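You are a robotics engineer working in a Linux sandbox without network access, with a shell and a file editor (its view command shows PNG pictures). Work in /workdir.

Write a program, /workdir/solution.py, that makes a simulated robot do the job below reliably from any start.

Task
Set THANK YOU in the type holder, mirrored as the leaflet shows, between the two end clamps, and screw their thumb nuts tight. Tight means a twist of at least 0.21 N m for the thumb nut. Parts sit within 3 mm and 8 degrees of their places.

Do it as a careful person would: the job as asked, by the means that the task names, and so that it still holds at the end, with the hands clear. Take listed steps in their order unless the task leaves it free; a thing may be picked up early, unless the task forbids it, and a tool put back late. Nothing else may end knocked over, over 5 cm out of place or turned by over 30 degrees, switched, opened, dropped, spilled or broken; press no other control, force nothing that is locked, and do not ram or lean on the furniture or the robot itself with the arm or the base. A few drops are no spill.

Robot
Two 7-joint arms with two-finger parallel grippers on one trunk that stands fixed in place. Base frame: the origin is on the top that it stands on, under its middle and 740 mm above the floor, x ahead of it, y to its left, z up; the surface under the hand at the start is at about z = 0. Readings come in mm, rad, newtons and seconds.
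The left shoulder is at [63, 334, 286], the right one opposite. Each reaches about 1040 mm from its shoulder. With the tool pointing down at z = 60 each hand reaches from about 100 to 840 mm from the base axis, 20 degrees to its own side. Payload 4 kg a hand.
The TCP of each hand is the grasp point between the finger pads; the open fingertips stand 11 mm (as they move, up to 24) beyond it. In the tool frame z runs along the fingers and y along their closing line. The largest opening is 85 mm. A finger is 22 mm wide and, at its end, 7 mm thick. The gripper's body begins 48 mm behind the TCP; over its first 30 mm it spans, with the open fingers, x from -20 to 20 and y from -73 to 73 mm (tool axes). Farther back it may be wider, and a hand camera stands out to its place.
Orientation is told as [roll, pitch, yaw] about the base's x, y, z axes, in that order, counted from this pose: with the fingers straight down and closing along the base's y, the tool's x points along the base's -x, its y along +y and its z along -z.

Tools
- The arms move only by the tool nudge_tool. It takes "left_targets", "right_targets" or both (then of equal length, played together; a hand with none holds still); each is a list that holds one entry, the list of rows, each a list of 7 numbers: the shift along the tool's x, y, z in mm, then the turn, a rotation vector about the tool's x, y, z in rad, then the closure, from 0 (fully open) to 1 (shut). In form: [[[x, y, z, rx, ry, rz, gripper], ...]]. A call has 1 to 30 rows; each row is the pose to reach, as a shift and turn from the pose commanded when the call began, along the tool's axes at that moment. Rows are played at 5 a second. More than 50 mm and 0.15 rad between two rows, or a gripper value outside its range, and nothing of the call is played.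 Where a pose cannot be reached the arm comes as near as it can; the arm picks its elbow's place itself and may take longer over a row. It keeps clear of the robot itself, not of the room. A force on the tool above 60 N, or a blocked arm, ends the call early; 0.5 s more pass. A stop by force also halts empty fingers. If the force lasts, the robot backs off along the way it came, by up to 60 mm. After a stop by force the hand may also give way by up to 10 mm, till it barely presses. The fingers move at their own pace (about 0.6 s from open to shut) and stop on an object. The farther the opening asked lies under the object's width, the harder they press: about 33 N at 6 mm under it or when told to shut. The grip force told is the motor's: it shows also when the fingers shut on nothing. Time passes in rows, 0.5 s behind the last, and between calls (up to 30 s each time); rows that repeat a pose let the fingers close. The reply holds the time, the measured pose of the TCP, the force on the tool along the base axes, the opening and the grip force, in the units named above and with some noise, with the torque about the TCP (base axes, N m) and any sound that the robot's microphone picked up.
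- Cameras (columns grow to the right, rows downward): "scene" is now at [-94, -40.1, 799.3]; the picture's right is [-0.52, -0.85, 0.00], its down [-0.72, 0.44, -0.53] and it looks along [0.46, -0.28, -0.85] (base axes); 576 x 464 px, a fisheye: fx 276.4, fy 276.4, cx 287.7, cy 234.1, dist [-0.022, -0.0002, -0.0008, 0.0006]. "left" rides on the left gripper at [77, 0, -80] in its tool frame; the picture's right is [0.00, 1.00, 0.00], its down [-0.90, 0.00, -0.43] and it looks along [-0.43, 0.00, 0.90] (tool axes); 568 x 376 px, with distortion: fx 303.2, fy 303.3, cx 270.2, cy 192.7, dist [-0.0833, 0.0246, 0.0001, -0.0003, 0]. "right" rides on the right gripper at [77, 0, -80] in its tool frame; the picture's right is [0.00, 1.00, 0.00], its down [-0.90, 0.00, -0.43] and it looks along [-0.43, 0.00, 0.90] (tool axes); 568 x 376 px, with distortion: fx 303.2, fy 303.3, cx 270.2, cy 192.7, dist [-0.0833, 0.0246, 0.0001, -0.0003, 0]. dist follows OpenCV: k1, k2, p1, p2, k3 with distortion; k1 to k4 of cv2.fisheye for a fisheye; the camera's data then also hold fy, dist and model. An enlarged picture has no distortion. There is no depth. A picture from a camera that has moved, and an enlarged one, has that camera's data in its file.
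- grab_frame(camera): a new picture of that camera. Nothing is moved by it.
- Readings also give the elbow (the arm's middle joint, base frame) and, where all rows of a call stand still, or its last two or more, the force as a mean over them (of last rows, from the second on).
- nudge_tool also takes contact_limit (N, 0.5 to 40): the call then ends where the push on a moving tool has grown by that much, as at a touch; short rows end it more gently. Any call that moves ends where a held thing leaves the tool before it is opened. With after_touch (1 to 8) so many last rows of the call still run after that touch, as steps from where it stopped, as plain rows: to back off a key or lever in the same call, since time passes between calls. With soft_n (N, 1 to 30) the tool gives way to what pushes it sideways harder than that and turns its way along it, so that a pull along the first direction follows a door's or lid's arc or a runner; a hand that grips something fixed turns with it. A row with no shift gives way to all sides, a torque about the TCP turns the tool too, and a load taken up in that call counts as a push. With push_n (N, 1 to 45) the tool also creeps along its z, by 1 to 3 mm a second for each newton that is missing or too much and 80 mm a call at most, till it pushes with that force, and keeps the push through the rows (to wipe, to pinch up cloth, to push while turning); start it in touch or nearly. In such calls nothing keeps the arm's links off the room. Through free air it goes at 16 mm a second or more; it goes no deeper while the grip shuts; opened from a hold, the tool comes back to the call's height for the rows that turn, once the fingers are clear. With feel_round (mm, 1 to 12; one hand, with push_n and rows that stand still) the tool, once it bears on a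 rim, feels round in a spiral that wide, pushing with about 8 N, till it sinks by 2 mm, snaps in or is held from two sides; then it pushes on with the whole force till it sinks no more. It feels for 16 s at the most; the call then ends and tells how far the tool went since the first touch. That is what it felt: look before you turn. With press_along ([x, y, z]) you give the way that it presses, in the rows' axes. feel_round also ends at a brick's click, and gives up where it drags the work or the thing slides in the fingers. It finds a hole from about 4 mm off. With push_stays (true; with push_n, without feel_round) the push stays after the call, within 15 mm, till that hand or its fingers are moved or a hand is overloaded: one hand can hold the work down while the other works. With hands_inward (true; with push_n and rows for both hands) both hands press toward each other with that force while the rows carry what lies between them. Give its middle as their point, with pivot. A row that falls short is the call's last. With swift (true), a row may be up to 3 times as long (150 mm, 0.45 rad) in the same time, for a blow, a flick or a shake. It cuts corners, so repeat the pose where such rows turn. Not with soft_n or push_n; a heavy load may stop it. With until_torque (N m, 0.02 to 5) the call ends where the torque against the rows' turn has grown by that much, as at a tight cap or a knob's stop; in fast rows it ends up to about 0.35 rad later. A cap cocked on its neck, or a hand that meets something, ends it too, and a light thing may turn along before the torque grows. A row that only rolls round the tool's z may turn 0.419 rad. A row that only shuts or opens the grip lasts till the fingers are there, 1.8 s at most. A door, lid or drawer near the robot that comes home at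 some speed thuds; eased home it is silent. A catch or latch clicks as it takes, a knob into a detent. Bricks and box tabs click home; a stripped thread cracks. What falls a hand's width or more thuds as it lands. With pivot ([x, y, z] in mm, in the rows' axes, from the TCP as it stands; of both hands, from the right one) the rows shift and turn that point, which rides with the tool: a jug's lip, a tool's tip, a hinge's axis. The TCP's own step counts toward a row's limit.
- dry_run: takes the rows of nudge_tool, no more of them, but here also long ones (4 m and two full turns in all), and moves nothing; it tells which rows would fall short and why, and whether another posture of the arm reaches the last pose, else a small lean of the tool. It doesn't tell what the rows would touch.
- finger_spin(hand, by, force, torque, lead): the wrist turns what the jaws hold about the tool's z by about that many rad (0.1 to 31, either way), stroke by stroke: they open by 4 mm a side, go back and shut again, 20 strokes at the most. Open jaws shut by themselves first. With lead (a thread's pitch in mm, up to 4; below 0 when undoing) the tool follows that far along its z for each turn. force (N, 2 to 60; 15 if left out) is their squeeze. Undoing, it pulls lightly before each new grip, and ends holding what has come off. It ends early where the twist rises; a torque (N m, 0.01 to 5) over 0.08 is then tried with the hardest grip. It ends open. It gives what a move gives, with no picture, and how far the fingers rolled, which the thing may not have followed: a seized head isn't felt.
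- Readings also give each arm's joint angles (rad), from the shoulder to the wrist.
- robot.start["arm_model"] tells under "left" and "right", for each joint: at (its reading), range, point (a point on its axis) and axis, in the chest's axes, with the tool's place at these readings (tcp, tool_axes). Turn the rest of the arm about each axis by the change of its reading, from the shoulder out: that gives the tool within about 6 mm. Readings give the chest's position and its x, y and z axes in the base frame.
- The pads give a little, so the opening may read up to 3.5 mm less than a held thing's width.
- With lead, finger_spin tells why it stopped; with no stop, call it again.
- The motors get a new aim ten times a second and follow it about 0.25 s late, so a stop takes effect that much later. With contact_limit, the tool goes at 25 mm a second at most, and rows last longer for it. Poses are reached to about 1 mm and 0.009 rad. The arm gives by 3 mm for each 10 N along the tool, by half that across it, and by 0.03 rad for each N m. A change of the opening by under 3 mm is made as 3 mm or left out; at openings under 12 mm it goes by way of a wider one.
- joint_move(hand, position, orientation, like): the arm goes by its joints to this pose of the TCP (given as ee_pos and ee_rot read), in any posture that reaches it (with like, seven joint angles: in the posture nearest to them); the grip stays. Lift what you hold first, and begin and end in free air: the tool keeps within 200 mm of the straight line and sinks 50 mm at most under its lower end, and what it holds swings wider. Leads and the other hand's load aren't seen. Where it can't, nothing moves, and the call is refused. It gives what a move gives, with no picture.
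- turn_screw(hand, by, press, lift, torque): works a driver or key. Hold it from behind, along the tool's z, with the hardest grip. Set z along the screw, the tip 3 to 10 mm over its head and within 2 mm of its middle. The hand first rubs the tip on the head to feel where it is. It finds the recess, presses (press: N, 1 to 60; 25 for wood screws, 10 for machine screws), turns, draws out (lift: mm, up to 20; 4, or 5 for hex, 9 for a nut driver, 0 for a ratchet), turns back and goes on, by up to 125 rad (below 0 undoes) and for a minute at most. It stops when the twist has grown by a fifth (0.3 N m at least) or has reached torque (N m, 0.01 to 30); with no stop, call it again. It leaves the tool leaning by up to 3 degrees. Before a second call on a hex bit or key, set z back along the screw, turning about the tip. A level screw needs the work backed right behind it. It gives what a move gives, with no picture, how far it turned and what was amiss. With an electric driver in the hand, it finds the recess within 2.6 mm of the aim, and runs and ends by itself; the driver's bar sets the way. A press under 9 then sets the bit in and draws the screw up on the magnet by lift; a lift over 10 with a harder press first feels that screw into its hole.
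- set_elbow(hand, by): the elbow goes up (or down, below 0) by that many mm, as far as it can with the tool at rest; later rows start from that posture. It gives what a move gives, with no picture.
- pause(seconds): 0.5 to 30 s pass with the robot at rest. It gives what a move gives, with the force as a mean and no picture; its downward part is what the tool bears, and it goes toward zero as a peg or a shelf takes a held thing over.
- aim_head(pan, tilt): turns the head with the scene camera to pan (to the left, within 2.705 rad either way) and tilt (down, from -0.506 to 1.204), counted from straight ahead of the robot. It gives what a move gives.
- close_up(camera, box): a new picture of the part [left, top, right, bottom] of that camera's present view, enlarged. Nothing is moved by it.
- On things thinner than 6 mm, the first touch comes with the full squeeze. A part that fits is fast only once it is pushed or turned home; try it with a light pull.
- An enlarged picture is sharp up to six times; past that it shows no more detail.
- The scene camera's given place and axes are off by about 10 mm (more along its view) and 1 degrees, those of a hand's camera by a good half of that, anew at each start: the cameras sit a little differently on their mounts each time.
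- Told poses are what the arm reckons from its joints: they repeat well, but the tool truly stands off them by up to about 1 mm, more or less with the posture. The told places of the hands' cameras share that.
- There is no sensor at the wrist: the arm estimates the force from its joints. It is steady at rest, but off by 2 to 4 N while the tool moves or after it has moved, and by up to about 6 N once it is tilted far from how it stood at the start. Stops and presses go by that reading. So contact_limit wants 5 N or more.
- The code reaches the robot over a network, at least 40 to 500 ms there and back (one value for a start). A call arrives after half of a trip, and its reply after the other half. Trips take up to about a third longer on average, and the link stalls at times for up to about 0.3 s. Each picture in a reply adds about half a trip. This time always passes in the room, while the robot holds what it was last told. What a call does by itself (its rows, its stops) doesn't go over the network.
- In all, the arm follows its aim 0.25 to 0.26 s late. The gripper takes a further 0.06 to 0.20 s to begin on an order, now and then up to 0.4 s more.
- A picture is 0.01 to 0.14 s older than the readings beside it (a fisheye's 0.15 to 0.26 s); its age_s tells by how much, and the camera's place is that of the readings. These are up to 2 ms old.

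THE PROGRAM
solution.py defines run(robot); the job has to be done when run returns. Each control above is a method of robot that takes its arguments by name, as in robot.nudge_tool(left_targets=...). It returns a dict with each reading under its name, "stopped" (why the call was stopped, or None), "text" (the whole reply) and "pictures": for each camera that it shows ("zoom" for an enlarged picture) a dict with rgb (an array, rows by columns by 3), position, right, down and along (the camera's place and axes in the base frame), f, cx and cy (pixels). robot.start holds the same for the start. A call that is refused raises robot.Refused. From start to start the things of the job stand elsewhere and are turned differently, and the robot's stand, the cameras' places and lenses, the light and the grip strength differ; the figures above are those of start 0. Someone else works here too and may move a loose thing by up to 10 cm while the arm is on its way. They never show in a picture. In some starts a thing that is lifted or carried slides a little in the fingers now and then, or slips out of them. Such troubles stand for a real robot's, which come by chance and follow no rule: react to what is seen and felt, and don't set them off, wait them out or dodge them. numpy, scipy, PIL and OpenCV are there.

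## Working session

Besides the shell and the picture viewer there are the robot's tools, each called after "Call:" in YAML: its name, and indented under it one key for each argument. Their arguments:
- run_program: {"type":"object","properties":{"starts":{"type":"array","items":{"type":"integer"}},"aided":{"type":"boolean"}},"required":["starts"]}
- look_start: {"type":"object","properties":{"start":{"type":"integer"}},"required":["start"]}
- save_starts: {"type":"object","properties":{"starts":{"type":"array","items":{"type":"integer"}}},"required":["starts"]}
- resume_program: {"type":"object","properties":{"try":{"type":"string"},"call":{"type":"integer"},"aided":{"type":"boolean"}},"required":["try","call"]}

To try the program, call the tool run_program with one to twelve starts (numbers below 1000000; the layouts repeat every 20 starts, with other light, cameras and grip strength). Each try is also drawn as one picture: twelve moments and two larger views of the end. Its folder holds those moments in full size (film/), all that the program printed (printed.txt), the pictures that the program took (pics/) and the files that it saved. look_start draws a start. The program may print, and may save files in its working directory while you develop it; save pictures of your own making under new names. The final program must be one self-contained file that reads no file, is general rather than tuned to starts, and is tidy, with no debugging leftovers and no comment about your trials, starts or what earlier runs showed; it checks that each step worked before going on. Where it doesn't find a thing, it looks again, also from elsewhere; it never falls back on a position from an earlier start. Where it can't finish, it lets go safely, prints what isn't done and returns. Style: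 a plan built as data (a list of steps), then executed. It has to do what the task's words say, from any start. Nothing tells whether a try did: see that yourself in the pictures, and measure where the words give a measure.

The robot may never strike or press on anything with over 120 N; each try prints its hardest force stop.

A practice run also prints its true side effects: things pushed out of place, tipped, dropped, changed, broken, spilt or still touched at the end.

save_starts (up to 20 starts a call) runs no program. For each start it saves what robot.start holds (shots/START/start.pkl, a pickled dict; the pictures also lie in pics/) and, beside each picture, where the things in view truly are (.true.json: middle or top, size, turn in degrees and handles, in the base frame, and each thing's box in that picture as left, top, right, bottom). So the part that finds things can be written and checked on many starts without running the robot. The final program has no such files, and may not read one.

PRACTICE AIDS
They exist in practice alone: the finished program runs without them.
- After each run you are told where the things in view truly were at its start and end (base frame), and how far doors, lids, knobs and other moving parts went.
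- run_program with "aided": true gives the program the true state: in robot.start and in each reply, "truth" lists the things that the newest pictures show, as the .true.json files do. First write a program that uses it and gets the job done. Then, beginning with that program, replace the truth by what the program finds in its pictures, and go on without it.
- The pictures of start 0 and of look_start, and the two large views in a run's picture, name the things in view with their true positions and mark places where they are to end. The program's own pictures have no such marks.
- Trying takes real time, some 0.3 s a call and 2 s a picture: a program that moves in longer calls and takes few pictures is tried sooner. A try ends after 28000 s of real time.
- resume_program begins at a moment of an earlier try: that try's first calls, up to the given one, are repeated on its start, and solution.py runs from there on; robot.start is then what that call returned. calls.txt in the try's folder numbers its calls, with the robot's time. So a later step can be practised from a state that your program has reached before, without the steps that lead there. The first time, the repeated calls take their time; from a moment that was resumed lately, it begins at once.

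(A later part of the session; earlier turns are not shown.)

```bash
cd /workdir && cat src/z_debug.py && sed -n 50,110p src/b_vision.py && cat brief.sh lg.sh && ls; ls tries 2>/dev/null | tail -30
```

```text
# ================================================================ debug wrapper (not part of the final file)
import time as _time, pickle as _pickle, traceback as _tb
np.set_printoptions(suppress=True, linewidth=220, precision=2)
_T0 = _time.time(); _run = run; _S = {'n': 0, 't': 0, 'pics': []}
import builtins as _b
_F = []
def _out(*a):
    if not _F: _F.append(open('log.txt', 'w'))
    _b.print(*a, file=_F[0], flush=True)
def _log(*a): _out(f"[{_S['n']} t{_S['t']:.0f} r{_time.time()-_T0:.0f}]", *a)
def print(*a):
    _out(*a)
    if not str(a[0]).startswith(('Done', 'Not done', 'Setback: test')): _b.print(_S['n'], str(a[0])[:100])
_LIMIT = 1500; _NOSPIN = True; _DROP = 0.6
class _Abort(BaseException): pass
class _Spy:
    def __init__(s, r): s._r = r; s.start = r.start; s.Refused = r.Refused
    def __getattr__(s, name):
        f = getattr(s._r, name)
        def g(**k):
            if _S['t'] > _LIMIT or _S.get('stop'): raise _Abort()
            t = _time.time(); r = f(**k); _S['n'] += 1; _S['t'] = r.get('t', _S['t']); dt = round(_time.time() - t, 1)
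            h = k.get('hand') or ('left' if 'left_targets' in k else 'right')
            if name in ('grab_frame', 'close_up'):
                _S['pics'].append((_S['n'], list(r['pictures'].values())[0], k['camera'], r.get('truth')))
            elif name == 'dry_run':
                if 'fall short' in r['text']: _log('dry', r['text'])
            elif f'{h}_ee_pos' in r:
                rows = k.get(f'{h}_targets', [[]])[0]
                extra = [l for l in r['text'].split('\n') if not l.startswith(('t:', 'left_', 'right_', 'chest', 'head pan', 'left joints allow', 'right joints allow'))]
                _log(name[:5], h[0], len(rows), {a: b for a, b in k.items() if a not in ('hand', 'like', 'position', 'orientation') and 'targets' not in a} or '', r[f'{h}_ee_pos'], r[f'{h}_ee_rot'], 'F', r[f'{h}_force'], 'w', r[f'{h}_width'], 'q', np.array(r[f'{h}_joint angles']), dt, extra or '')
                if 'left the tool' in r['text']:
                    _b.print(_S['n'], 'SLIP', h, r[f'{h}_ee_pos'])
            return r
        return g
def _wrap(owner, name, show):
    f = getattr(owner, name) if not isinstance(owner, dict) else owner[name]
    def g(*a, **k):
        t = _time.process_time(); r = f(*a, **k)
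        try:
            m = show(r, *a, **k)
            if m is not None: _log(name, m, f'cpu {_time.process_time()-t:.1f}')
        except Exception: _tb.print_exc()
        return r
    if isinstance(owner, dict): owner[name] = g
    else: setattr(owner, name, g)
def _p(m): return pose_of(m)[:4]
_wrap(globals(), 'fit', lambda r, view, edges, guess, spread, *a: f"share {r[1]:.2f} n {len(r[2])} d {untwist(inv(guess) @ r[0])*[1,1,1,57.3,57.3,57.3]} at {_p(r[0])}")
_wrap(globals(), 'calibrate', lambda r, *a: f"mount {untwist(r[0])*[1,1,1,57.3,57.3,57.3]} holder {_p(r[1])*[1,1,1,57.3]} err {r[2]:.2f}")
_wrap(globals(), 'find_leaflet', lambda r, v, h: f"{_p(inv(h) @ r[0])} {r[1]:.2f}")
_wrap(globals(), 'find_wall', lambda r, v, h: f"{_p(inv(h) @ r[0])} {r[1]:.2f}")
_seen = set()
def _notice(r, room, view, base, screens=None):
    new = [p for p in room.loose if id(p) not in _seen]; _seen.update(map(id, new)); _keep.extend(new)
    return ' '.join(f"{p.kind}{np.round(_p(p.place)[[0,1,3]]*[1,1,57.3]).astype(int).tolist()}" for p in new) + ' | ' + ' '.join(sorted(p.kind for p in room.loose)) + f' unseen {room.unseen.sum()}'
_keep = []
_wrap(Room, 'notice', _notice)
_wrap(Room, 'plan', lambda r, room, step: f"{step}: " + (f"{r[0].arm.name} {'final' if r[2] else 'RELOC'} pick {r[0].pose(r[0].part.place)} put {r[0].pose(r[1])}" if r else 'NONE'))
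_wrap(Job, 'lower', lambda r, job, goal, *o: f"{o} -> {r:.1f}" + (f" part {untwist(inv(goal) @ job.hold.arm.hand @ inv(job.hold.grip))*[1,1,1,57.3,57.3,57.3]}"))
_wrap(Job, '__init__', lambda r, job, robot: _S.update(job=job))
_wrap(globals(), 'locate', lambda r, views, kind, point, *a: f"{kind} {len(views)} views seed {point} -> {r[0].middle} z-axis {r[0].place[:3,2]} x-axis {r[0].place[:3,0]} filled {r[1]:.2f} truth {_near(r[0].middle)}")
_wrap(globals(), 'blobs', lambda r, *a: f"{len(r)} {np.round(r[:5,:2]).tolist()}")
def _near(p):
    T = _S['pics'][-1][3]; T = T['things'] if isinstance(T, dict) else T
    if not T: return None
    t = min(T, key=lambda t: norm(np.array(t['centre']) - p)); return t['name'], t['centre'], t['yaw'], t.get('tilt')
_search = Job.search
def _search2(job, kind, count):
    _log('SEARCH', kind, count)
    return _search(job, kind, count)
Job.search = _search2
_examine = Job.examine
def _examine2(job, kind, point):
    _log('EXAMINE', kind, point); _S['exams'] = _S.get('exams', 0) + 1
    if _S['exams'] > 16: raise _Abort()
    return _examine(job, kind, point)
Job.examine = _examine2
if _NOSPIN:
    _sighting = Job.sighting
    Arm.spin = lambda arm, *a: True
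    Job.sighting = lambda job, view, kind, goal: _sighting(job, view, kind, goal @ frame(z=7.5 * (kind == 'nut')))
if _DROP:
    PLAN = PLAN[:5] + PLAN[-2:]
    _follow = Job.follow
    def _follow2(job, arm, path):
        if 'dice' not in _S: _S['dice'] = np.random.default_rng(int(abs(job.robot.start['left_ee_pos'][0]) * 10)); _S['dropped'] = set()
        key = len(job.room.placed)
        if job.hold and job.hold.arm is arm and key not in _S['dropped'] and len(path) > 2:
            _S['dropped'].add(key)
            if _S['dice'].random() < _DROP:
                k = int(_S['dice'].integers(max(2, len(path) // 2), len(path) + 1)); c = max(0, k - 5)
                if c: _follow(job, arm, path[:c])
                rows = arm.rows(path[c:k])
                for row in rows[-3:]: row[6] = 0.4
                arm.nudge(rows); arm.set_opening(0)
                _b.print(_S['n'], 'TESTDROP', job.hold.part.kind, apply(inv(job.room.holder), arm.pose[:3]).round()); _log('TESTDROP')
                raise Setback('test')
        return _follow(job, arm, path)
    Job.follow = _follow2
def run(robot):
    try: _run(_Spy(robot))
    except _Abort: _log('ABORTED')
    except Exception: _tb.print_exc()
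    finally:
        j = _S.get('job'); _pickle.dump((_S['pics'], {**{a.name: (a.mount, a.holder) for a in j.arms}, 'scene': (j.scene_mount, j.room.holder)}), open('pics.pkl', 'wb')); _log('end'); _b.print('end', _S['n'], _S['t'])
    def colours(self, points):
        """The colours at a 2-D array of points; nan outside the picture."""
        return self.sample(self.rgb, points, np.nan)

    def footprint(self, base):
        """The least and greatest x and y, in the frame base, of the table that is in the picture."""
        points = grid(np.arange(-700, 701, 20), np.arange(-400, 401, 20), 15)
        inside = points[np.isfinite(self.colours(apply(base, points))[..., 0])][:, :2]
        return (inside.min(0) - 20, inside.max(0) + 20) if len(inside) else (np.zeros(2), np.zeros(2))


def seen_height(view, edges, place):
    """The height at which each edge point shows in the outline: its foot where it faces the camera."""
    facing = ((apply(inv(place), view.eye)[:2] - edges[:, :2]) * edges[:, 2:4]).sum(1) > 0
    return np.where(facing, edges[:, 5], edges[:, 4])


def trace(view, edges, place, reach):
    """Looks across each edge point for its step in colour.

    Returns rows of x, y, normal and height of the point, and the ray to the step in the camera's frame.
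    """
    xy, normal, weights, height = edges[:, :2], edges[:, 2:4], edges[:, 6:], seen_height(view, edges, place)
    points, across = np.c_[xy, np.nan_to_num(height)], np.c_[normal, np.zeros(len(xy))]
    offsets = np.linspace(-1.3, 1.3, 41) * reach
    spacing = offsets[1] - offsets[0]
    pixel = norm(view.eye - place[:3, 3]) / view.picture["f"]
    blur = max(spacing, 0.6 * pixel)
    profiles = view.colours(apply(place, points[:, None] + offsets[:, None] * across[:, None]))
    slopes = -gaussian_filter1d(profiles, blur / spacing, axis=1, order=1, mode="nearest") * blur / spacing
    steps = np.where(weights.any(1, keepdims=True), (slopes * weights[:, None]).sum(-1), norm(slopes, axis=-1))
    steps = np.nan_to_num(steps)
    peaks = (steps[:, 1:-1] > steps[:, :-2]) & (steps[:, 1:-1] >= steps[:, 2:])
    best = 1 + (peaks * steps[:, 1:-1] * np.exp(-(offsets[1:-1] / reach) ** 2)).argmax(1)
    before, peak, after = (steps[np.arange(len(best)), best + k] for k in (-1, 0, 1))
    found = (peak > 2) & (peak > before) & (peak >= after) & np.isfinite(height)
    shift = offsets[best] + spacing * (after - before) / np.maximum(2 * (2 * peak - before - after), 1e-6)
    rays = apply(inv(view.camera) @ place, points + shift[:, None] * across)
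    return np.c_[xy, normal, height, rays][found]


def misfit(traced, camera, place):
    """How far outside its edge each traced ray meets the thing."""
    local = inv(place) @ camera
    eye, rays = local[:3, 3], traced[:, 5:] @ local[:3, :3].T
    hits = eye[:2] + rays[:, :2] * ((traced[:, 4] - eye[2]) / rays[:, 2])[:, None]
    return ((hits - traced[:, :2]) * traced[:, 2:4]).sum(1)


def solve(misfits, start, spread, noise):
    """Robust least squares for values that lie about spread from zero, and a swelling of the outline."""
    spread = np.r_[spread, 0.3]

    def residuals(scaled):
        values = scaled * spread
        errors = (misfits(values[:-1]) - values[-1]) / noise
        return np.r_[np.sign(errors) * np.sqrt(np.log1p(errors ** 2)), scaled]

    return least_squares(residuals, np.r_[start, 0] / spread, method="lm", max_nfev=400).x[:-1] * spread[:-1]


#!/bin/sh
# brief.sh RUNDIR : setbacks etc.
f=$1/log.txt; [ -f $f ] || f=$1/printed.txt
grep -E "Setback|SEARCH|EXAMINE|locate|TESTDROP|Giving|RELOC|dry |stopped|NONE|Traceback|Error|ABORT|joint|feel_round|Not done|Nothing|left out" $f | grep -v "torque asked" | cut -c1-${2:-170} | uniq
#!/bin/sh
# lg.sh RUN FROM TO [WIDTH]
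awk -v a=$2 -v b=$3 '/^\[/{n=substr($1,2)+0} {if(n>=a&&n<=b)print}' /workdir/runs/$1/log.txt | sed -E 's/ q \[[^]]*\]//; s/ cpu [0-9.]+//; s/ t[0-9]+ r[0-9]+\]/]/; s/ +/ /g' | cut -c1-${4:-170}
brief.sh
build.sh
dbg.py
ed.py
explib.py
lg.sh
mont.py
pics
pv.py
runs
shots
sol.py
solution.py
src
start0
tmp
vis.py
```

```bash
cd /workdir && ls runs | tail -14; for s in 66 70 68; do echo == $s; ./brief.sh runs/022_start$s 200 | tail -14; done
```

```text
020_start51
021_start50
022_start60
022_start61
022_start62
022_start63
022_start64
022_start65
022_start66
022_start67
022_start68
022_start69
022_start70
022_start71
== 66
[385 t824 r1873] EXAMINE nut [ 542.8  -153.57    7.  ]
[399 t870 r1944] locate nut 4 views seed [ 546.59 -154.91   14.19] -> [ 542.94 -154.66    7.  ] z-axis [0. 0. 1.] x-axis [1. 0. 0.] filled 0.75 truth ('thumb nut', [543.0, -155.0, 7.0], 44.0, 180) cpu
Setback: there is no way to take the nut.
[399 t870 r1951] plan screw the nut at x 100, y 0: left RELOC pick [239.89 -64.8   35.28   2.36   0.2 ] put [ 196.8  -206.4    35.24    2.55    0.2 ] cpu 4.9
[402 t891 r1972] EXAMINE nut [243.2  -68.1    7.05]
[406 t895 r1981] plan screw the nut at x 100, y 0: NONE cpu 2.3
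[406 t895 r1981] EXAMINE nut [ 542.94 -154.66    7.  ]
[421 t929 r2047] locate nut 4 views seed [ 544.42 -150.19   13.86] -> [ 543.02 -154.06    7.  ] z-axis [0. 0. 1.] x-axis [1. 0. 0.] filled 0.74 truth ('thumb nut', [543.0, -155.0, 7.0], 44.0, 180) cpu
Setback: there is no way to take the nut.
[421 t929 r2052] plan screw the nut at x 100, y 0: left RELOC pick [237.77 -64.8   35.28   2.36   0.2 ] put [ 196.8  -206.4    35.24    2.55    0.2 ] cpu 4.4
[424 t951 r2078] EXAMINE nut [241.08 -68.1    7.05]
[427 t954 r2085] plan screw the nut at x 100, y 0: NONE cpu 2.1
[427 t954 r2085] EXAMINE nut [ 543.02 -154.06    7.  ]
[427 t954 r2085] ABORTED
== 70
[292 t519 r1218] EXAMINE nut [386.99   5.55   7.32]
Setback: there is no way to take the nut.
[292 t519 r1220] plan screw the nut at x 100, y 0: NONE cpu 1.6
[292 t519 r1220] EXAMINE nut [386.99   5.55   7.32]
Setback: there is no way to take the nut.
[292 t519 r1222] plan screw the nut at x 100, y 0: NONE cpu 1.9
[292 t519 r1222] EXAMINE nut [386.99   5.55   7.32]
Setback: there is no way to take the nut.
[292 t519 r1223] plan screw the nut at x 100, y 0: NONE cpu 1.4
[292 t519 r1223] EXAMINE nut [386.99   5.55   7.32]
Setback: there is no way to take the nut.
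[292 t519 r1227] plan screw the nut at x 100, y 0: NONE cpu 2.6
[292 t519 r1227] EXAMINE nut [386.99   5.55   7.32]
[292 t519 r1227] ABORTED
== 68
[299 t565 r1253] TESTDROP
Setback: test.
[300 t566 r1254] SEARCH nut 2
[303 t568 r1264] EXAMINE nut [224.31 -58.8   14.02]
[320 t599 r1331] locate nut 3 views seed [228.04 -49.01  14.04] -> [229.02 -61.61  31.95] z-axis [-0.34  0.94  0.  ] x-axis [-0.  0. -1.] filled 0.83 truth ('thumb nut', [227.0, -60.0, 29.0], 141.0, 0
[320 t599 r1335] plan screw the nut at x -100, y 0: left RELOC pick [226.77 -62.42  53.37   3.49   0.1 ] put [ 210.93 -219.11   35.28    3.61    0.1 ] cpu 2.5
[328 t628 r1367] nudge l 11 {'contact_limit': 14} [225.6, -62.3, 60.0] [-0.003, 0.099, -2.791] F [-3.3, 0.4, 2.0] w 24.2 q [ 1.6   0.67  0.52  1.92 -0.36  0.65 -1.23] 3.7 ["stopped in row 11 (left han
Setback: the fingers did not get hold of the nut.
[330 t630 r1369] SEARCH nut 2
[340 t633 r1405] EXAMINE nut [232.27 -61.74  14.03]
[459 t942 r1867] EXAMINE nut [215.32 -36.28  14.05]
Giving up: a nut is not to be found.
Not done: screw the nut at x -100, y 0.
Not done: screw the nut at x 100, y 0.
```

```bash
cd /workdir; cat tmp/t_foot.py
```

```text
"""planner only: parts close to the leaflet's foot"""
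import sys; sys.path.insert(0,'/workdir/tmp')
from t_plan import *
g=np.random.default_rng(int(sys.argv[1]))
for s in map(int,sys.argv[2:]):
  for trial in range(3):
    arms,room=setup(s)
    for a in arms: a.pose=np.r_[a.pose[:2],330,a.polar(a.pose)[0]+pi,0]; a.joints=a.posture(a.pose)
    step=PLAN[g.choice([2,3,12,12])]
    room.loose=[p for p in room.loose if p.kind!=step.kind]
    leaf=room.furniture[1].place@frame(0,-155,-125)
    while True:
        d=g.uniform(15,60); xy=apply(leaf,(g.uniform(-200,200),-d,0))[:2]
        R=[(0,0,0),(pi/2,0,0),(0,pi/2,0),(pi,0,0)][g.integers(4)]
        p=Part(step.kind,frame(*xy,0,g.uniform(0,7))@twist((0,0,0,*R)),stray=any(R)); p.place=p.lowered(0)
        if clearance(np.c_[p.corners(),np.zeros(18)],room.neighbours(p.place))>0: break
    room.loose.append(p); out=[]; t0=time.time(); first=f'{step.kind} d {d:.0f} {np.round(p.middle)} tilt {p.tilt:.1f}'
    for k in range(6):
        pl=room.plan(step)
        if pl is None: out.append('NONE'); break
        hold,goal,final=pl; pick,put=hold.pose(hold.part.place),hold.pose(goal)
        out.append(f'{hold.arm.name[0]}:{hold.part.kind}:{pick[4]:.1f}>{put[4]:.1f}'+('F' if final else ''))
        a=sim(room,hold.arm,above(pick),hold.balls()); b=a and sim(room,hold.arm,above(put),hold.balls())
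        if not b: out.append('STUCK'); continue
        hold.part.place=goal; hold.part.stray=goal[2,2]<0.9
        if final: break
    print(s,first,*out,f'cpu {time.time()-t0:.0f}',flush=True)
```

```bash
cd /workdir && ./brief.sh runs/022_start66 200 | head -40; ./lg.sh 022_start66 399 407 220
```

```text
[66 t114 r321] nudge r 2  [560.5, -524.1, 92.9] [0.0, 0.002, 1.85] F [0.4, 3.1, -0.7] w 0.0 q [-0.22  0.76  0.26  1.48 -0.22  0.93 -0.75] 2.1 ['stopped in row 2 (right hand): the held thing left the t
Setback: the right arm did not get through: stopped in row 2 (right hand): the held thing left the tool; the commanded pose is now the measured one.
[67 t116 r322] SEARCH clamp 2
[82 t140 r391] TESTDROP
Setback: test.
[83 t142 r392] SEARCH clamp 2
[99 t166 r451] plan hang the clamp at x 100, y 0: left RELOC pick [144.04  32.38  23.11   3.74  -0.  ] put [  35.77 -133.26   22.86    3.6     0.  ] cpu 1.6
[190 t313 r765] TESTDROP
Setback: test.
[191 t315 r767] SEARCH nut 2
[216 t364 r895] plan screw the nut at x 100, y 0: right RELOC pick [ 542.94 -184.42   27.61    4.71    0.7 ] put [ 456.35 -449.01   34.6     4.65   -0.87] cpu 5.7
Setback: the fingers did not get hold of the nut.
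[225 t387 r925] SEARCH nut 1
[228 t389 r953] plan screw the nut at x 100, y 0: NONE cpu 3.3
[228 t389 r953] EXAMINE nut [ 543.06 -151.36    7.19]
[244 t428 r1049] locate nut 4 views seed [ 550.83 -150.66   14.2 ] -> [ 543.65 -154.32    7.  ] z-axis [0. 0. 1.] x-axis [1. 0. 0.] filled 0.64 truth ('thumb nut', [543.0, -155.0, 7.0], 44.0, 180) cpu
Setback: there is no way to take the nut.
[244 t428 r1052] plan screw the nut at x 100, y 0: NONE cpu 2.4
[244 t428 r1052] EXAMINE nut [ 543.65 -154.32    7.  ]
[258 t472 r1133] locate nut 4 views seed [ 542.28 -156.55   13.85] -> [ 543.12 -154.23    7.  ] z-axis [0. 0. 1.] x-axis [1. 0. 0.] filled 0.65 truth ('thumb nut', [543.0, -155.0, 7.0], 44.0, 180) cpu
Setback: there is no way to take the nut.
[258 t472 r1135] plan screw the nut at x 100, y 0: NONE cpu 2.4
[258 t472 r1135] EXAMINE nut [ 543.12 -154.23    7.  ]
[274 t510 r1219] locate nut 4 views seed [ 546.59 -154.91   14.19] -> [ 543.05 -155.1     7.  ] z-axis [0. 0. 1.] x-axis [1. 0. 0.] filled 0.71 truth ('thumb nut', [543.0, -155.0, 7.0], 44.0, 180) cpu
Setback: there is no way to take the nut.
[274 t510 r1222] plan screw the nut at x 100, y 0: NONE cpu 2.6
[274 t510 r1222] EXAMINE nut [ 543.05 -155.1     7.  ]
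[286 t547 r1299] locate nut 4 views seed [ 540.23 -152.79   14.19] -> [ 543.13 -153.87    7.  ] z-axis [0. 0. 1.] x-axis [1. 0. 0.] filled 0.64 truth ('thumb nut', [543.0, -155.0, 7.0], 44.0, 180) cpu
Setback: there is no way to take the nut.
[286 t547 r1303] plan screw the nut at x 100, y 0: NONE cpu 2.6
[286 t547 r1303] EXAMINE nut [ 543.13 -153.87    7.  ]
[298 t581 r1372] locate nut 4 views seed [ 546.59 -154.91   14.19] -> [ 543.07 -153.89    7.  ] z-axis [0. 0. 1.] x-axis [1. 0. 0.] filled 0.57 truth ('thumb nut', [543.0, -155.0, 7.0], 44.0, 180) cpu
Setback: there is no way to take the nut.
[298 t581 r1374] plan screw the nut at x 100, y 0: NONE cpu 2.0
[298 t581 r1374] EXAMINE nut [ 543.07 -153.89    7.  ]
[310 t614 r1445] locate nut 4 views seed [ 540.23 -152.79   14.19] -> [ 543.08 -153.91    7.  ] z-axis [0. 0. 1.] x-axis [1. 0. 0.] filled 0.63 truth ('thumb nut', [543.0, -155.0, 7.0], 44.0, 180) cpu
Setback: there is no way to take the nut.
[310 t614 r1446] plan screw the nut at x 100, y 0: NONE cpu 1.4
[310 t614 r1446] EXAMINE nut [ 543.08 -153.91    7.  ]
[322 t645 r1507] locate nut 4 views seed [ 546.59 -154.91   14.19] -> [ 543.11 -153.62    7.  ] z-axis [0. 0. 1.] x-axis [1. 0. 0.] filled 0.63 truth ('thumb nut', [543.0, -155.0, 7.0], 44.0, 180) cpu
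[399] fit share 1.00 n 72 d [ 0.93 -0.29 0. -0. 0.01 -8.6 ] at [227.05 -74.26 0.03 -0.93]
[399] notice Y[473, -343, -27] nut[547, -156, -45] U[682, -341, -135] | H O T U Y heart heart nut nut unseen 180
[399] blobs 1 [[547.0, -155.0]]
[399] locate nut 4 views seed [ 546.59 -154.91 14.19] -> [ 542.94 -154.66 7. ] z-axis [0. 0. 1.] x-axis [1. 0. 0.] filled 0.75 truth ('thumb nut', [543.0, -155.0, 7.0], 44.0, 180)
Setback: there is no way to take the nut.
[399] plan screw the nut at x 100, y 0: left RELOC pick [239.89 -64.8 35.28 2.36 0.2 ] put [ 196.8 -206.4 35.24 2.55 0.2 ]
[401] nudge l 11 [231.6, -56.9, 91.7] [-0.004, 0.196, 2.358] F [-1.2, 0.1, -0.9] w 38.9 4.3 
[402] fit share 0.28 n 41 d [-0.22 -0.29 0. -0.01 0. -3.44] at [ 229.81 -110.42 0.18 -0.85]
[402] notice nut[543, -155, 0] O[129, -99, 36] | H O T U Y heart heart nut unseen 180
[402] EXAMINE nut [243.2 -68.1 7.05]
[404] nudge l 3 [271.3, -84.2, 150.4] [0.002, 0.0, 2.616] F [-0.4, -2.0, -1.0] w 38.9 1.4 
[405] set_e l 0 {'by': 300} [271.5, -84.1, 150.2] [0.002, 0.0, 2.616] F [0.2, -1.3, -0.8] w 38.9 1.6 ['left hand out of reach, approached as far as the arm can: row 1']
[406] fit share 0.38 n 37 d [ 0.36 0.11 0. -0. -0. -3.3 ] at [ 242.5 -122.59 0.14 -0.84]
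[406] notice heart[253, 83, 153] | H O T U Y heart heart nut unseen 187
[406] blobs 0 []
[406] plan screw the nut at x 100, y 0: NONE
[406] EXAMINE nut [ 542.94 -154.66 7. ]
```

```bash
cd /workdir && ./brief.sh runs/022_start70 200 | head -24; ls runs/022_start70 runs/022_start70/film
```

```text
[68 t116 r349] TESTDROP
Setback: test.
[69 t117 r351] SEARCH clamp 2
[90 t152 r440] plan hang the clamp at x 100, y 0: right RELOC pick [ 218.23 -147.47   24.17    4.24   -0.2 ] put [ 368.45 -530.26   23.79    4.65   -0.2 ] cpu 6.8
[112 t202 r532] nudge r 15 {'contact_limit': 14} [478.5, -299.7, 59.0] [0.0, 0.003, -0.789] F [0.2, 0.6, 1.1] w 25.9 q [-0.3   0.7  -0.55  1.91  0.55  0.69  1.77] 6.3 ["stopped in row 12 (right hand):
[113 t208 r546] nudge r 2 {'push_n': 10, 'feel_round': 3} [475.9, -300.4, 37.1] [0.0, 0.0, -0.789] F [0.3, 0.6, 1.1] w 25.9 q [-0.28  0.74 -0.51  1.94  0.59  0.62  1.74] 14.4 ['the right tool went sin
[126 t225 r582] TESTDROP
Setback: test.
[127 t226 r584] SEARCH K 1
[158 t280 r691] TESTDROP
Setback: test.
[159 t281 r692] SEARCH N 1
[163 t285 r707] EXAMINE N [ 313.82 -195.07   13.9 ]
[175 t307 r809] locate N 4 views seed [ 349.88 -197.19   13.95] -> [ 342.75 -194.36   34.04] z-axis [ 0.54 -0.84  0.  ] x-axis [-0.  0.  1.] filled 0.70 truth ('letter n block', [343.0, -194.0, 34.0],
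[175 t307 r818] plan set the N at x -25, y 28: right RELOC pick [ 348.45 -203.2    49.45    2.14   -0.7 ] put [ 485.9  -560.8    24.5     1.51    0.87] cpu 2.0
[226 t403 r965] SEARCH nut 2
[243 t431 r1024] TESTDROP
Setback: test.
[244 t432 r1025] SEARCH nut 2
[256 t450 r1056] nudge r 6  [317.4, -77.9, 92.1] [-0.003, 0.0, -1.571] F [1.5, 2.2, 0.5] w 0.0 q [ 0.43  0.51 -0.46  2.08  0.37  0.63  0.43] 2.4 ['stopped in row 4 (right hand): the held thing left th
Setback: the right arm was stopped on its way: stopped in row 4 (right hand): the held thing left the tool; the commanded pose is now the measured one.
[257 t451 r1058] SEARCH nut 2
[280 t493 r1147] plan screw the nut at x 100, y 0: right RELOC pick [384.55 -36.97  27.6    4.71   0.7 ] put [ 231.61 -222.95   34.5     4.65   -0.87] cpu 6.0
[287 t513 r1171] nudge r 1  [384.1, -36.8, 27.0] [0.0, 0.699, -1.576] F [-0.8, 0.1, 0.6] w 0.0 q [ 0.08  0.84 -0.28  2.22 -1.75  0.48  3.05] 2.2 ['stopped in row 1 (right hand): the held thing left th
runs/022_start70:
calls.txt
film
film.png
log.txt
pics
pics.pkl
printed.txt
solution.py

runs/022_start70/film:
00_0s.png
01_26s.png
02_47s.png
03_94s.png
04_122s.png
05_152s.png
06_192s.png
07_232s.png
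08_293s.png
09_381s.png
10_425s.png
11_519s.png
```

```bash
cd /workdir && ./lg.sh 022_start70 276 292 260; ./lg.sh 022_start66 214 228 260
```

```text
[276] fit share 0.96 n 72 d [ 0.22 -0.87 0.62 -0.77 0.23 -0.01] at [ 335.62 -160.24 65.31 -0.31]
[277] nudge r 10 {'contact_limit': 14} [336.3, -158.9, 54.3] [0.004, 0.01, -1.885] F [0.0, -1.2, 0.7] w 28.4 5.3 
[277] lower ((0, 17.5), (0, 6.5)) -> 6.0 part [-0.22 -0.86 5.97 -0.33 0.11 0.05]
[278] nudge r 1 [336.1, -158.4, 54.3] [-0.004, 0.016, -1.885] F [-0.1, 0.4, -1.3] w 38.0 1.4 
[279] nudge r 1 [336.0, -158.7, 94.4] [-0.002, 0.016, -1.885] F [0.1, 0.3, -1.2] w 38.0 1.0 
[280] fit share 0.97 n 72 d [-0.35 0.23 -0.01 0.03 0. 0. ] at [ 336.81 -158.42 29.43 -0.79]
Done: screw the nut at x -100, y 0.
[280] plan screw the nut at x 100, y 0: right RELOC pick [384.55 -36.97 27.6 4.71 0.7 ] put [ 231.61 -222.95 34.5 4.65 -0.87]
[282] nudge r 6 [384.8, -91.2, 91.9] [0.004, 0.696, -1.566] F [-0.7, 0.2, -0.5] w 38.0 3.4 
[283] set_e r 0 {'by': 300} [383.6, -91.1, 92.0] [0.0, 0.7, -1.567] F [-1.6, 1.8, -1.0] w 38.0 4.7 ['right hand out of reach, approached as far as the arm can: row 1']
[285] nudge r 11 {'contact_limit': 14} [384.8, -63.1, 58.7] [0.0, 0.698, -1.566] F [0.2, 0.7, 0.1] w 38.0 3.5 
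[286] nudge r 11 {'contact_limit': 14} [384.3, -36.8, 27.2] [0.0, 0.7, -1.567] F [-2.2, 1.6, 0.5] w 38.0 3.5 
[287] nudge r 1 [384.1, -36.8, 27.0] [0.0, 0.699, -1.576] F [-0.8, 0.1, 0.6] w 0.0 2.2 ['stopped in row 1 (right hand): the held thing left the tool; the commanded pose is now the measured one']
[288] nudge r 1 [384.2, -36.8, 27.1] [0.0, 0.698, -1.576] F [-0.8, 0.1, 0.5] w 38.9 1.4 
Setback: the fingers did not get hold of the nut.
[289] nudge r 2 [383.9, -92.1, 92.1] [0.002, 0.698, -1.576] F [-1.7, 0.2, 0.8] w 38.9 1.4 
[289] SEARCH nut 1
[291] nudge r 6 [384.7, 44.7, 218.7] [0.0, 0.0, -1.573] F [0.7, 1.4, 1.0] w 38.9 3.4 
[292] notice heart[244, -31, 54] nut[387, 6, -45] H[249, 71, 9] | H O T U Y heart heart nut unseen 136
[292] blobs 0 []
[292] plan screw the nut at x 100, y 0: NONE
[292] EXAMINE nut [386.99 5.55 7.32]
Setback: there is no way to take the nut.
[292] plan screw the nut at x 100, y 0: NONE
[292] EXAMINE nut [386.99 5.55 7.32]
Setback: there is no way to take the nut.
[292] plan screw the nut at x 100, y 0: NONE
[292] EXAMINE nut [386.99 5.55 7.32]
Setback: there is no way to take the nut.
[292] plan screw the nut at x 100, y 0: NONE
[292] EXAMINE nut [386.99 5.55 7.32]
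Setback: there is no way to take the nut.
[292] plan screw the nut at x 100, y 0: NONE
[292] EXAMINE nut [386.99 5.55 7.32]
Setback: there is no way to take the nut.
[292] plan screw the nut at x 100, y 0: NONE
[292] EXAMINE nut [386.99 5.55 7.32]
Setback: there is no way to take the nut.
[292] plan screw the nut at x 100, y 0: NONE
[292] EXAMINE nut [386.99 5.55 7.32]
Setback: there is no way to take the nut.
[292] plan screw the nut at x 100, y 0: NONE
[292] EXAMINE nut [386.99 5.55 7.32]
Setback: there is no way to take the nut.
[292] plan screw the nut at x 100, y 0: NONE
[292] EXAMINE nut [386.99 5.55 7.32]
Setback: there is no way to take the nut.
[292] plan screw the nut at x 100, y 0: NONE
[292] EXAMINE nut [386.99 5.55 7.32]
Setback: there is no way to take the nut.
[292] plan screw the nut at x 100, y 0: NONE
[292] EXAMINE nut [386.99 5.55 7.32]
Setback: there is no way to take the nut.
[292] plan screw the nut at x 100, y 0: NONE
[292] EXAMINE nut [386.99 5.55 7.32]
Setback: there is no way to take the nut.
[292] plan screw the nut at x 100, y 0: NONE
[292] EXAMINE nut [386.99 5.55 7.32]
Setback: there is no way to take the nut.
[292] plan screw the nut at x 100, y 0: NONE
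[292] EXAMINE nut [386.99 5.55 7.32]
Setback: there is no way to take the nut.
[292] plan screw the nut at x 100, y 0: NONE
[292] EXAMINE nut [386.99 5.55 7.32]
Setback: there is no way to take the nut.
[292] plan screw the nut at x 100, y 0: NONE
[292] EXAMINE nut [386.99 5.55 7.32]
[292] ABORTED
[292] end
[214] nudge r 1 [264.5, -87.5, 55.3] [-0.005, 0.014, -1.567] F [-0.7, 2.1, -1.4] w 38.4 1.7 
[215] nudge r 1 [264.1, -88.4, 96.0] [0.002, 0.016, -1.566] F [0.4, 1.9, -1.0] w 38.4 1.4 
[216] fit share 0.97 n 72 d [-0.29 0.07 0.01 0.01 -0. 0. ] at [264.25 -87.67 29.55 -0.78]
Done: screw the nut at x -100, y 0.
[216] plan screw the nut at x 100, y 0: right RELOC pick [ 542.94 -184.42 27.61 4.71 0.7 ] put [ 456.35 -449.01 34.6 4.65 -0.87]
[218] nudge r 9 [543.2, -238.3, 92.1] [0.003, 0.701, -1.573] F [2.9, 3.8, -0.6] w 38.4 3.8 
[219] set_e r 0 {'by': 300} [542.6, -237.8, 92.2] [0.003, 0.701, -1.573] F [-0.8, 2.2, -3.7] w 38.4 4.0 ['right hand out of reach, approached as far as the arm can: row 1']
[221] nudge r 11 {'contact_limit': 14} [543.1, -211.5, 58.8] [0.003, 0.701, -1.573] F [-0.2, 3.3, -1.6] w 38.4 4.1 
[222] nudge r 11 {'contact_limit': 14} [542.9, -184.8, 27.3] [0.002, 0.701, -1.573] F [0.2, 3.3, -3.3] w 38.4 3.5 
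[223] nudge r 1 [543.1, -185.9, 28.4] [0.003, 0.701, -1.573] F [0.4, 1.5, -0.9] w 0.0 2.3 
[224] nudge r 1 [542.9, -184.9, 27.3] [0.003, 0.701, -1.573] F [-1.9, 3.0, -0.4] w 38.9 1.5 
Setback: the fingers did not get hold of the nut.
[225] nudge r 2 [543.2, -238.7, 91.3] [0.0, 0.7, -1.571] F [-0.3, 4.2, -1.2] w 38.9 2.4 
[225] SEARCH nut 1
[227] nudge r 6 [543.3, -103.3, 220.2] [0.004, -0.002, -1.569] F [0.9, 2.9, -1.8] w 38.9 2.1 
[228] fit share 0.58 n 48 d [ 0.53 -0.3 0. -0.02 0.01 7.14] at [ 382.01 -156.28 0.05 -0.66]
[228] notice nut[543, -151, -45] | H O T U Y heart heart nut unseen 203
[228] blobs 0 []
[228] plan screw the nut at x 100, y 0: NONE
[228] EXAMINE nut [ 543.06 -151.36 7.19]
```

```bash
cd /workdir && ./lg.sh 022_start66 188 208 260; echo; ./lg.sh 022_start70 241 272 260
```

```text
[188] nudge r 3 [501.8, -242.6, 91.7] [0.004, 0.0, -2.145] F [0.8, 1.2, 1.0] w 28.8 2.8 
[189] nudge r 5 [359.0, -118.3, 92.0] [0.007, 0.002, -1.785] F [1.6, 0.5, -2.3] w 50.9 3.5 
[190] nudge r 1 [358.8, -118.1, 91.6] [0.003, 0.002, -1.785] F [1.4, 2.2, -2.0] w 0.0 3.0 
[190] TESTDROP
Setback: test.
[191] nudge r 1 [358.8, -118.2, 91.5] [0.003, 0.002, -1.785] F [1.4, 2.2, -2.0] w 38.9 1.8 
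[191] SEARCH nut 2
[193] nudge r 4 [360.1, -51.1, 219.6] [-0.005, 0.002, -1.573] F [-0.4, 2.3, -3.0] w 38.9 2.0 
[194] notice O[129, -97, 36] nut[541, -163, -45] | H O T U Y heart heart nut nut unseen 209
[194] blobs 0 []
[194] plan screw the nut at x -100, y 0: left final pick [ 540.93 -162.71 27.18 0.79 -0. ] put [264.54 -88.96 49.2 2.67 -0. ]
[196] nudge r 17 [356.8, -682.6, 330.6] [-0.002, -0.002, 3.089] F [-1.0, 3.8, -1.3] w 38.9 6.5 
[198] nudge l 17 [540.5, -162.7, 92.2] [-0.002, -0.002, 0.787] F [0.0, -1.4, -1.2] w 38.9 7.6 
[199] fit share 0.43 n 50 d [-1.57 0.6 0. 0.01 0.01 -0.01] at [ 592.19 -130.68 -0.13 -0.79]
[199] notice nut[543, -169, -45] | H O T U Y heart heart nut nut unseen 208
[199] fit share 0.81 n 72 d [-0.23 1.13 0. -0. -0. 0. ] at [ 543.6 -168.29 -0.17 -0.79]
[199] plan screw the nut at x -100, y 0: right final pick [140.82 245.42 27.42 3.14 0. ] put [264.39 -87.94 49.05 4.71 0. ]
[201] nudge l 13 [380.1, 185.5, 450.1] [0.0, -0.003, 1.217] F [-2.6, 0.3, -1.4] w 38.9 6.0 
[203] nudge r 20 [316.3, 69.0, 144.3] [0.002, -0.091, -3.08] F [1.3, 2.0, -1.8] w 38.9 7.6 
[205] nudge r 6 [141.5, 245.4, 91.7] [0.002, 0.002, 3.141] F [0.5, 2.2, -0.9] w 38.9 2.7 
[206] notice nut[543, -169, -45] heart[105, 152, 162] nut[147, 243, -45] | H O T U Y heart heart nut nut unseen 202
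[206] fit share 0.97 n 72 d [-0.52 -1.31 -0. -0. -0. -0. ] at [145.21 242.07 0.41 -0.78]
[207] nudge r 17 {'contact_limit': 14} [145.5, 242.6, 27.0] [-0.002, 0.0, -3.14] F [-0.1, 0.3, 0.1] w 38.9 7.6 
[208] nudge r 1 [145.5, 242.5, 27.0] [-0.002, 0.0, -3.14] F [0.1, 1.7, -1.4] w 28.1 3.0 

[241] nudge r 1 [183.8, 94.8, 91.8] [-0.002, -0.002, -3.005] F [-0.3, 0.8, 0.8] w 28.4 1.9 
[242] nudge r 5 [309.9, -57.9, 91.9] [0.0, 0.004, -2.307] F [-0.1, 0.7, 0.3] w 51.7 3.2 
[243] nudge r 1 [310.5, -57.3, 91.3] [-0.002, 0.002, -2.309] F [-1.1, 1.7, 0.6] w 0.0 1.7 
[243] TESTDROP
Setback: test.
[244] nudge r 1 [310.5, -57.3, 91.2] [-0.002, 0.002, -2.309] F [-1.2, 1.7, 0.6] w 38.9 1.3 
[244] SEARCH nut 2
[246] nudge r 4 [342.9, 0.3, 219.1] [0.0, 0.0, -2.089] F [0.9, 1.1, 0.0] w 38.9 1.8 
[247] set_e r 0 {'by': 300} [343.4, 1.0, 219.2] [0.0, 0.002, -2.089] F [0.0, 0.9, 1.2] w 38.9 1.9 ['right hand out of reach, approached as far as the arm can: row 1']
[248] notice heart[244, -32, 54] heart[440, -125, 45] nut[253, 33, -45] H[250, 70, 9] | H O T U Y heart heart nut nut unseen 131
[248] blobs 1 [[570.0, -54.0]]
[248] plan screw the nut at x -100, y 0: right final pick [252.62 33.25 27.04 4.71 0. ] put [ 336.85 -158.86 48.95 4.71 0. ]
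[250] nudge r 4 [252.2, 32.9, 92.0] [-0.002, -0.002, -1.571] F [-0.9, 1.2, 0.2] w 38.9 2.8 
[251] notice heart[243, -32, 54] nut[253, 35, -45] H[247, 72, 9] | H O T U Y heart heart nut nut unseen 131
[251] fit share 0.96 n 72 d [ 0.71 -1.26 -0. 0.01 0. -0. ] at [252.3 33.31 0.02 -0.79]
[252] nudge r 17 {'contact_limit': 14} [252.8, 32.4, 27.1] [-0.003, -0.002, -1.571] F [1.0, 0.6, 1.1] w 38.9 6.1 
[253] nudge r 1 [252.8, 32.5, 27.5] [-0.003, -0.002, -1.571] F [0.6, 0.5, 1.3] w 28.1 1.6 
[254] nudge r 2 [252.5, 33.3, 92.7] [-0.003, -0.002, -1.571] F [0.2, 0.2, -0.8] w 28.1 3.8 
[256] nudge r 6 [317.4, -77.9, 92.1] [-0.003, 0.0, -1.571] F [1.5, 2.2, 0.5] w 0.0 2.4 ['stopped in row 4 (right hand): the held thing left the tool; the commanded pose is now the measured one']
Setback: the right arm was stopped on its way: stopped in row 4 (right hand): the held thing left the tool; the commanded pose is now the measured one.
[257] nudge r 1 [317.6, -77.8, 92.2] [-0.002, -0.002, -1.571] F [2.3, 1.3, 0.5] w 38.9 1.6 
[257] SEARCH nut 2
[259] nudge r 4 [316.7, -12.0, 220.1] [-0.002, -0.002, -1.569] F [-0.1, 1.3, -0.2] w 38.9 1.6 
[260] notice nut[387, -16, -45] heart[440, -124, 45] heart[244, -31, 63] H[248, 70, 9] O[326, -312, -18] | H O T U Y heart heart nut nut unseen 133
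[260] blobs 1 [[606.0, -52.0]]
[260] plan screw the nut at x -100, y 0: left final pick [386.91 -15.7 27.3 0.78 -0. ] put [ 334.98 -159.75 48.98 2.83 0. ]
[262] nudge r 20 [313.8, -714.0, 328.4] [-0.007, 0.002, 2.836] F [-1.3, 0.5, -0.4] w 38.9 5.2 
[264] nudge l 10 [386.5, -15.9, 93.5] [0.002, -0.004, 0.787] F [-0.4, 0.5, -0.8] w 38.3 3.6 
[265] notice heart[438, -126, 45] nut[385, -22, -45] | H O T U Y heart heart nut nut unseen 133
[265] fit share 0.76 n 72 d [-0.76 2.13 -0.01 -0.01 0. 0. ] at [385.53 -19.78 0.18 -0.79]
[265] plan screw the nut at x -100, y 0: right final pick [ 588.63 -477.66 27.08 3.93 0. ] put [ 336.85 -158.86 48.95 4.4 0. ]
[267] nudge r 11 [587.9, -478.7, 91.0] [0.0, 0.007, -2.358] F [0.4, 1.1, 0.3] w 38.9 3.9 
[268] notice nut[385, -22, -45] nut[596, -478, -45] | H O T U Y heart heart nut nut unseen 133
[268] fit share 0.94 n 72 d [ 0.28 -1.2 0. -0. -0. -1.33] at [ 595.46 -479.03 0.09 -0.81]
[269] nudge r 18 {'contact_limit': 14} [595.6, -478.8, 26.3] [-0.002, -0.002, -2.384] F [-0.4, 1.3, 0.6] w 38.9 6.2 
[270] nudge r 1 [595.1, -478.4, 25.7] [-0.002, -0.002, -2.382] F [-0.8, 0.5, 0.2] w 28.4 1.7 
[271] nudge r 2 [595.0, -478.0, 92.0] [-0.003, -0.002, -2.384] F [-0.4, 1.0, -0.5] w 28.4 2.0 
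```

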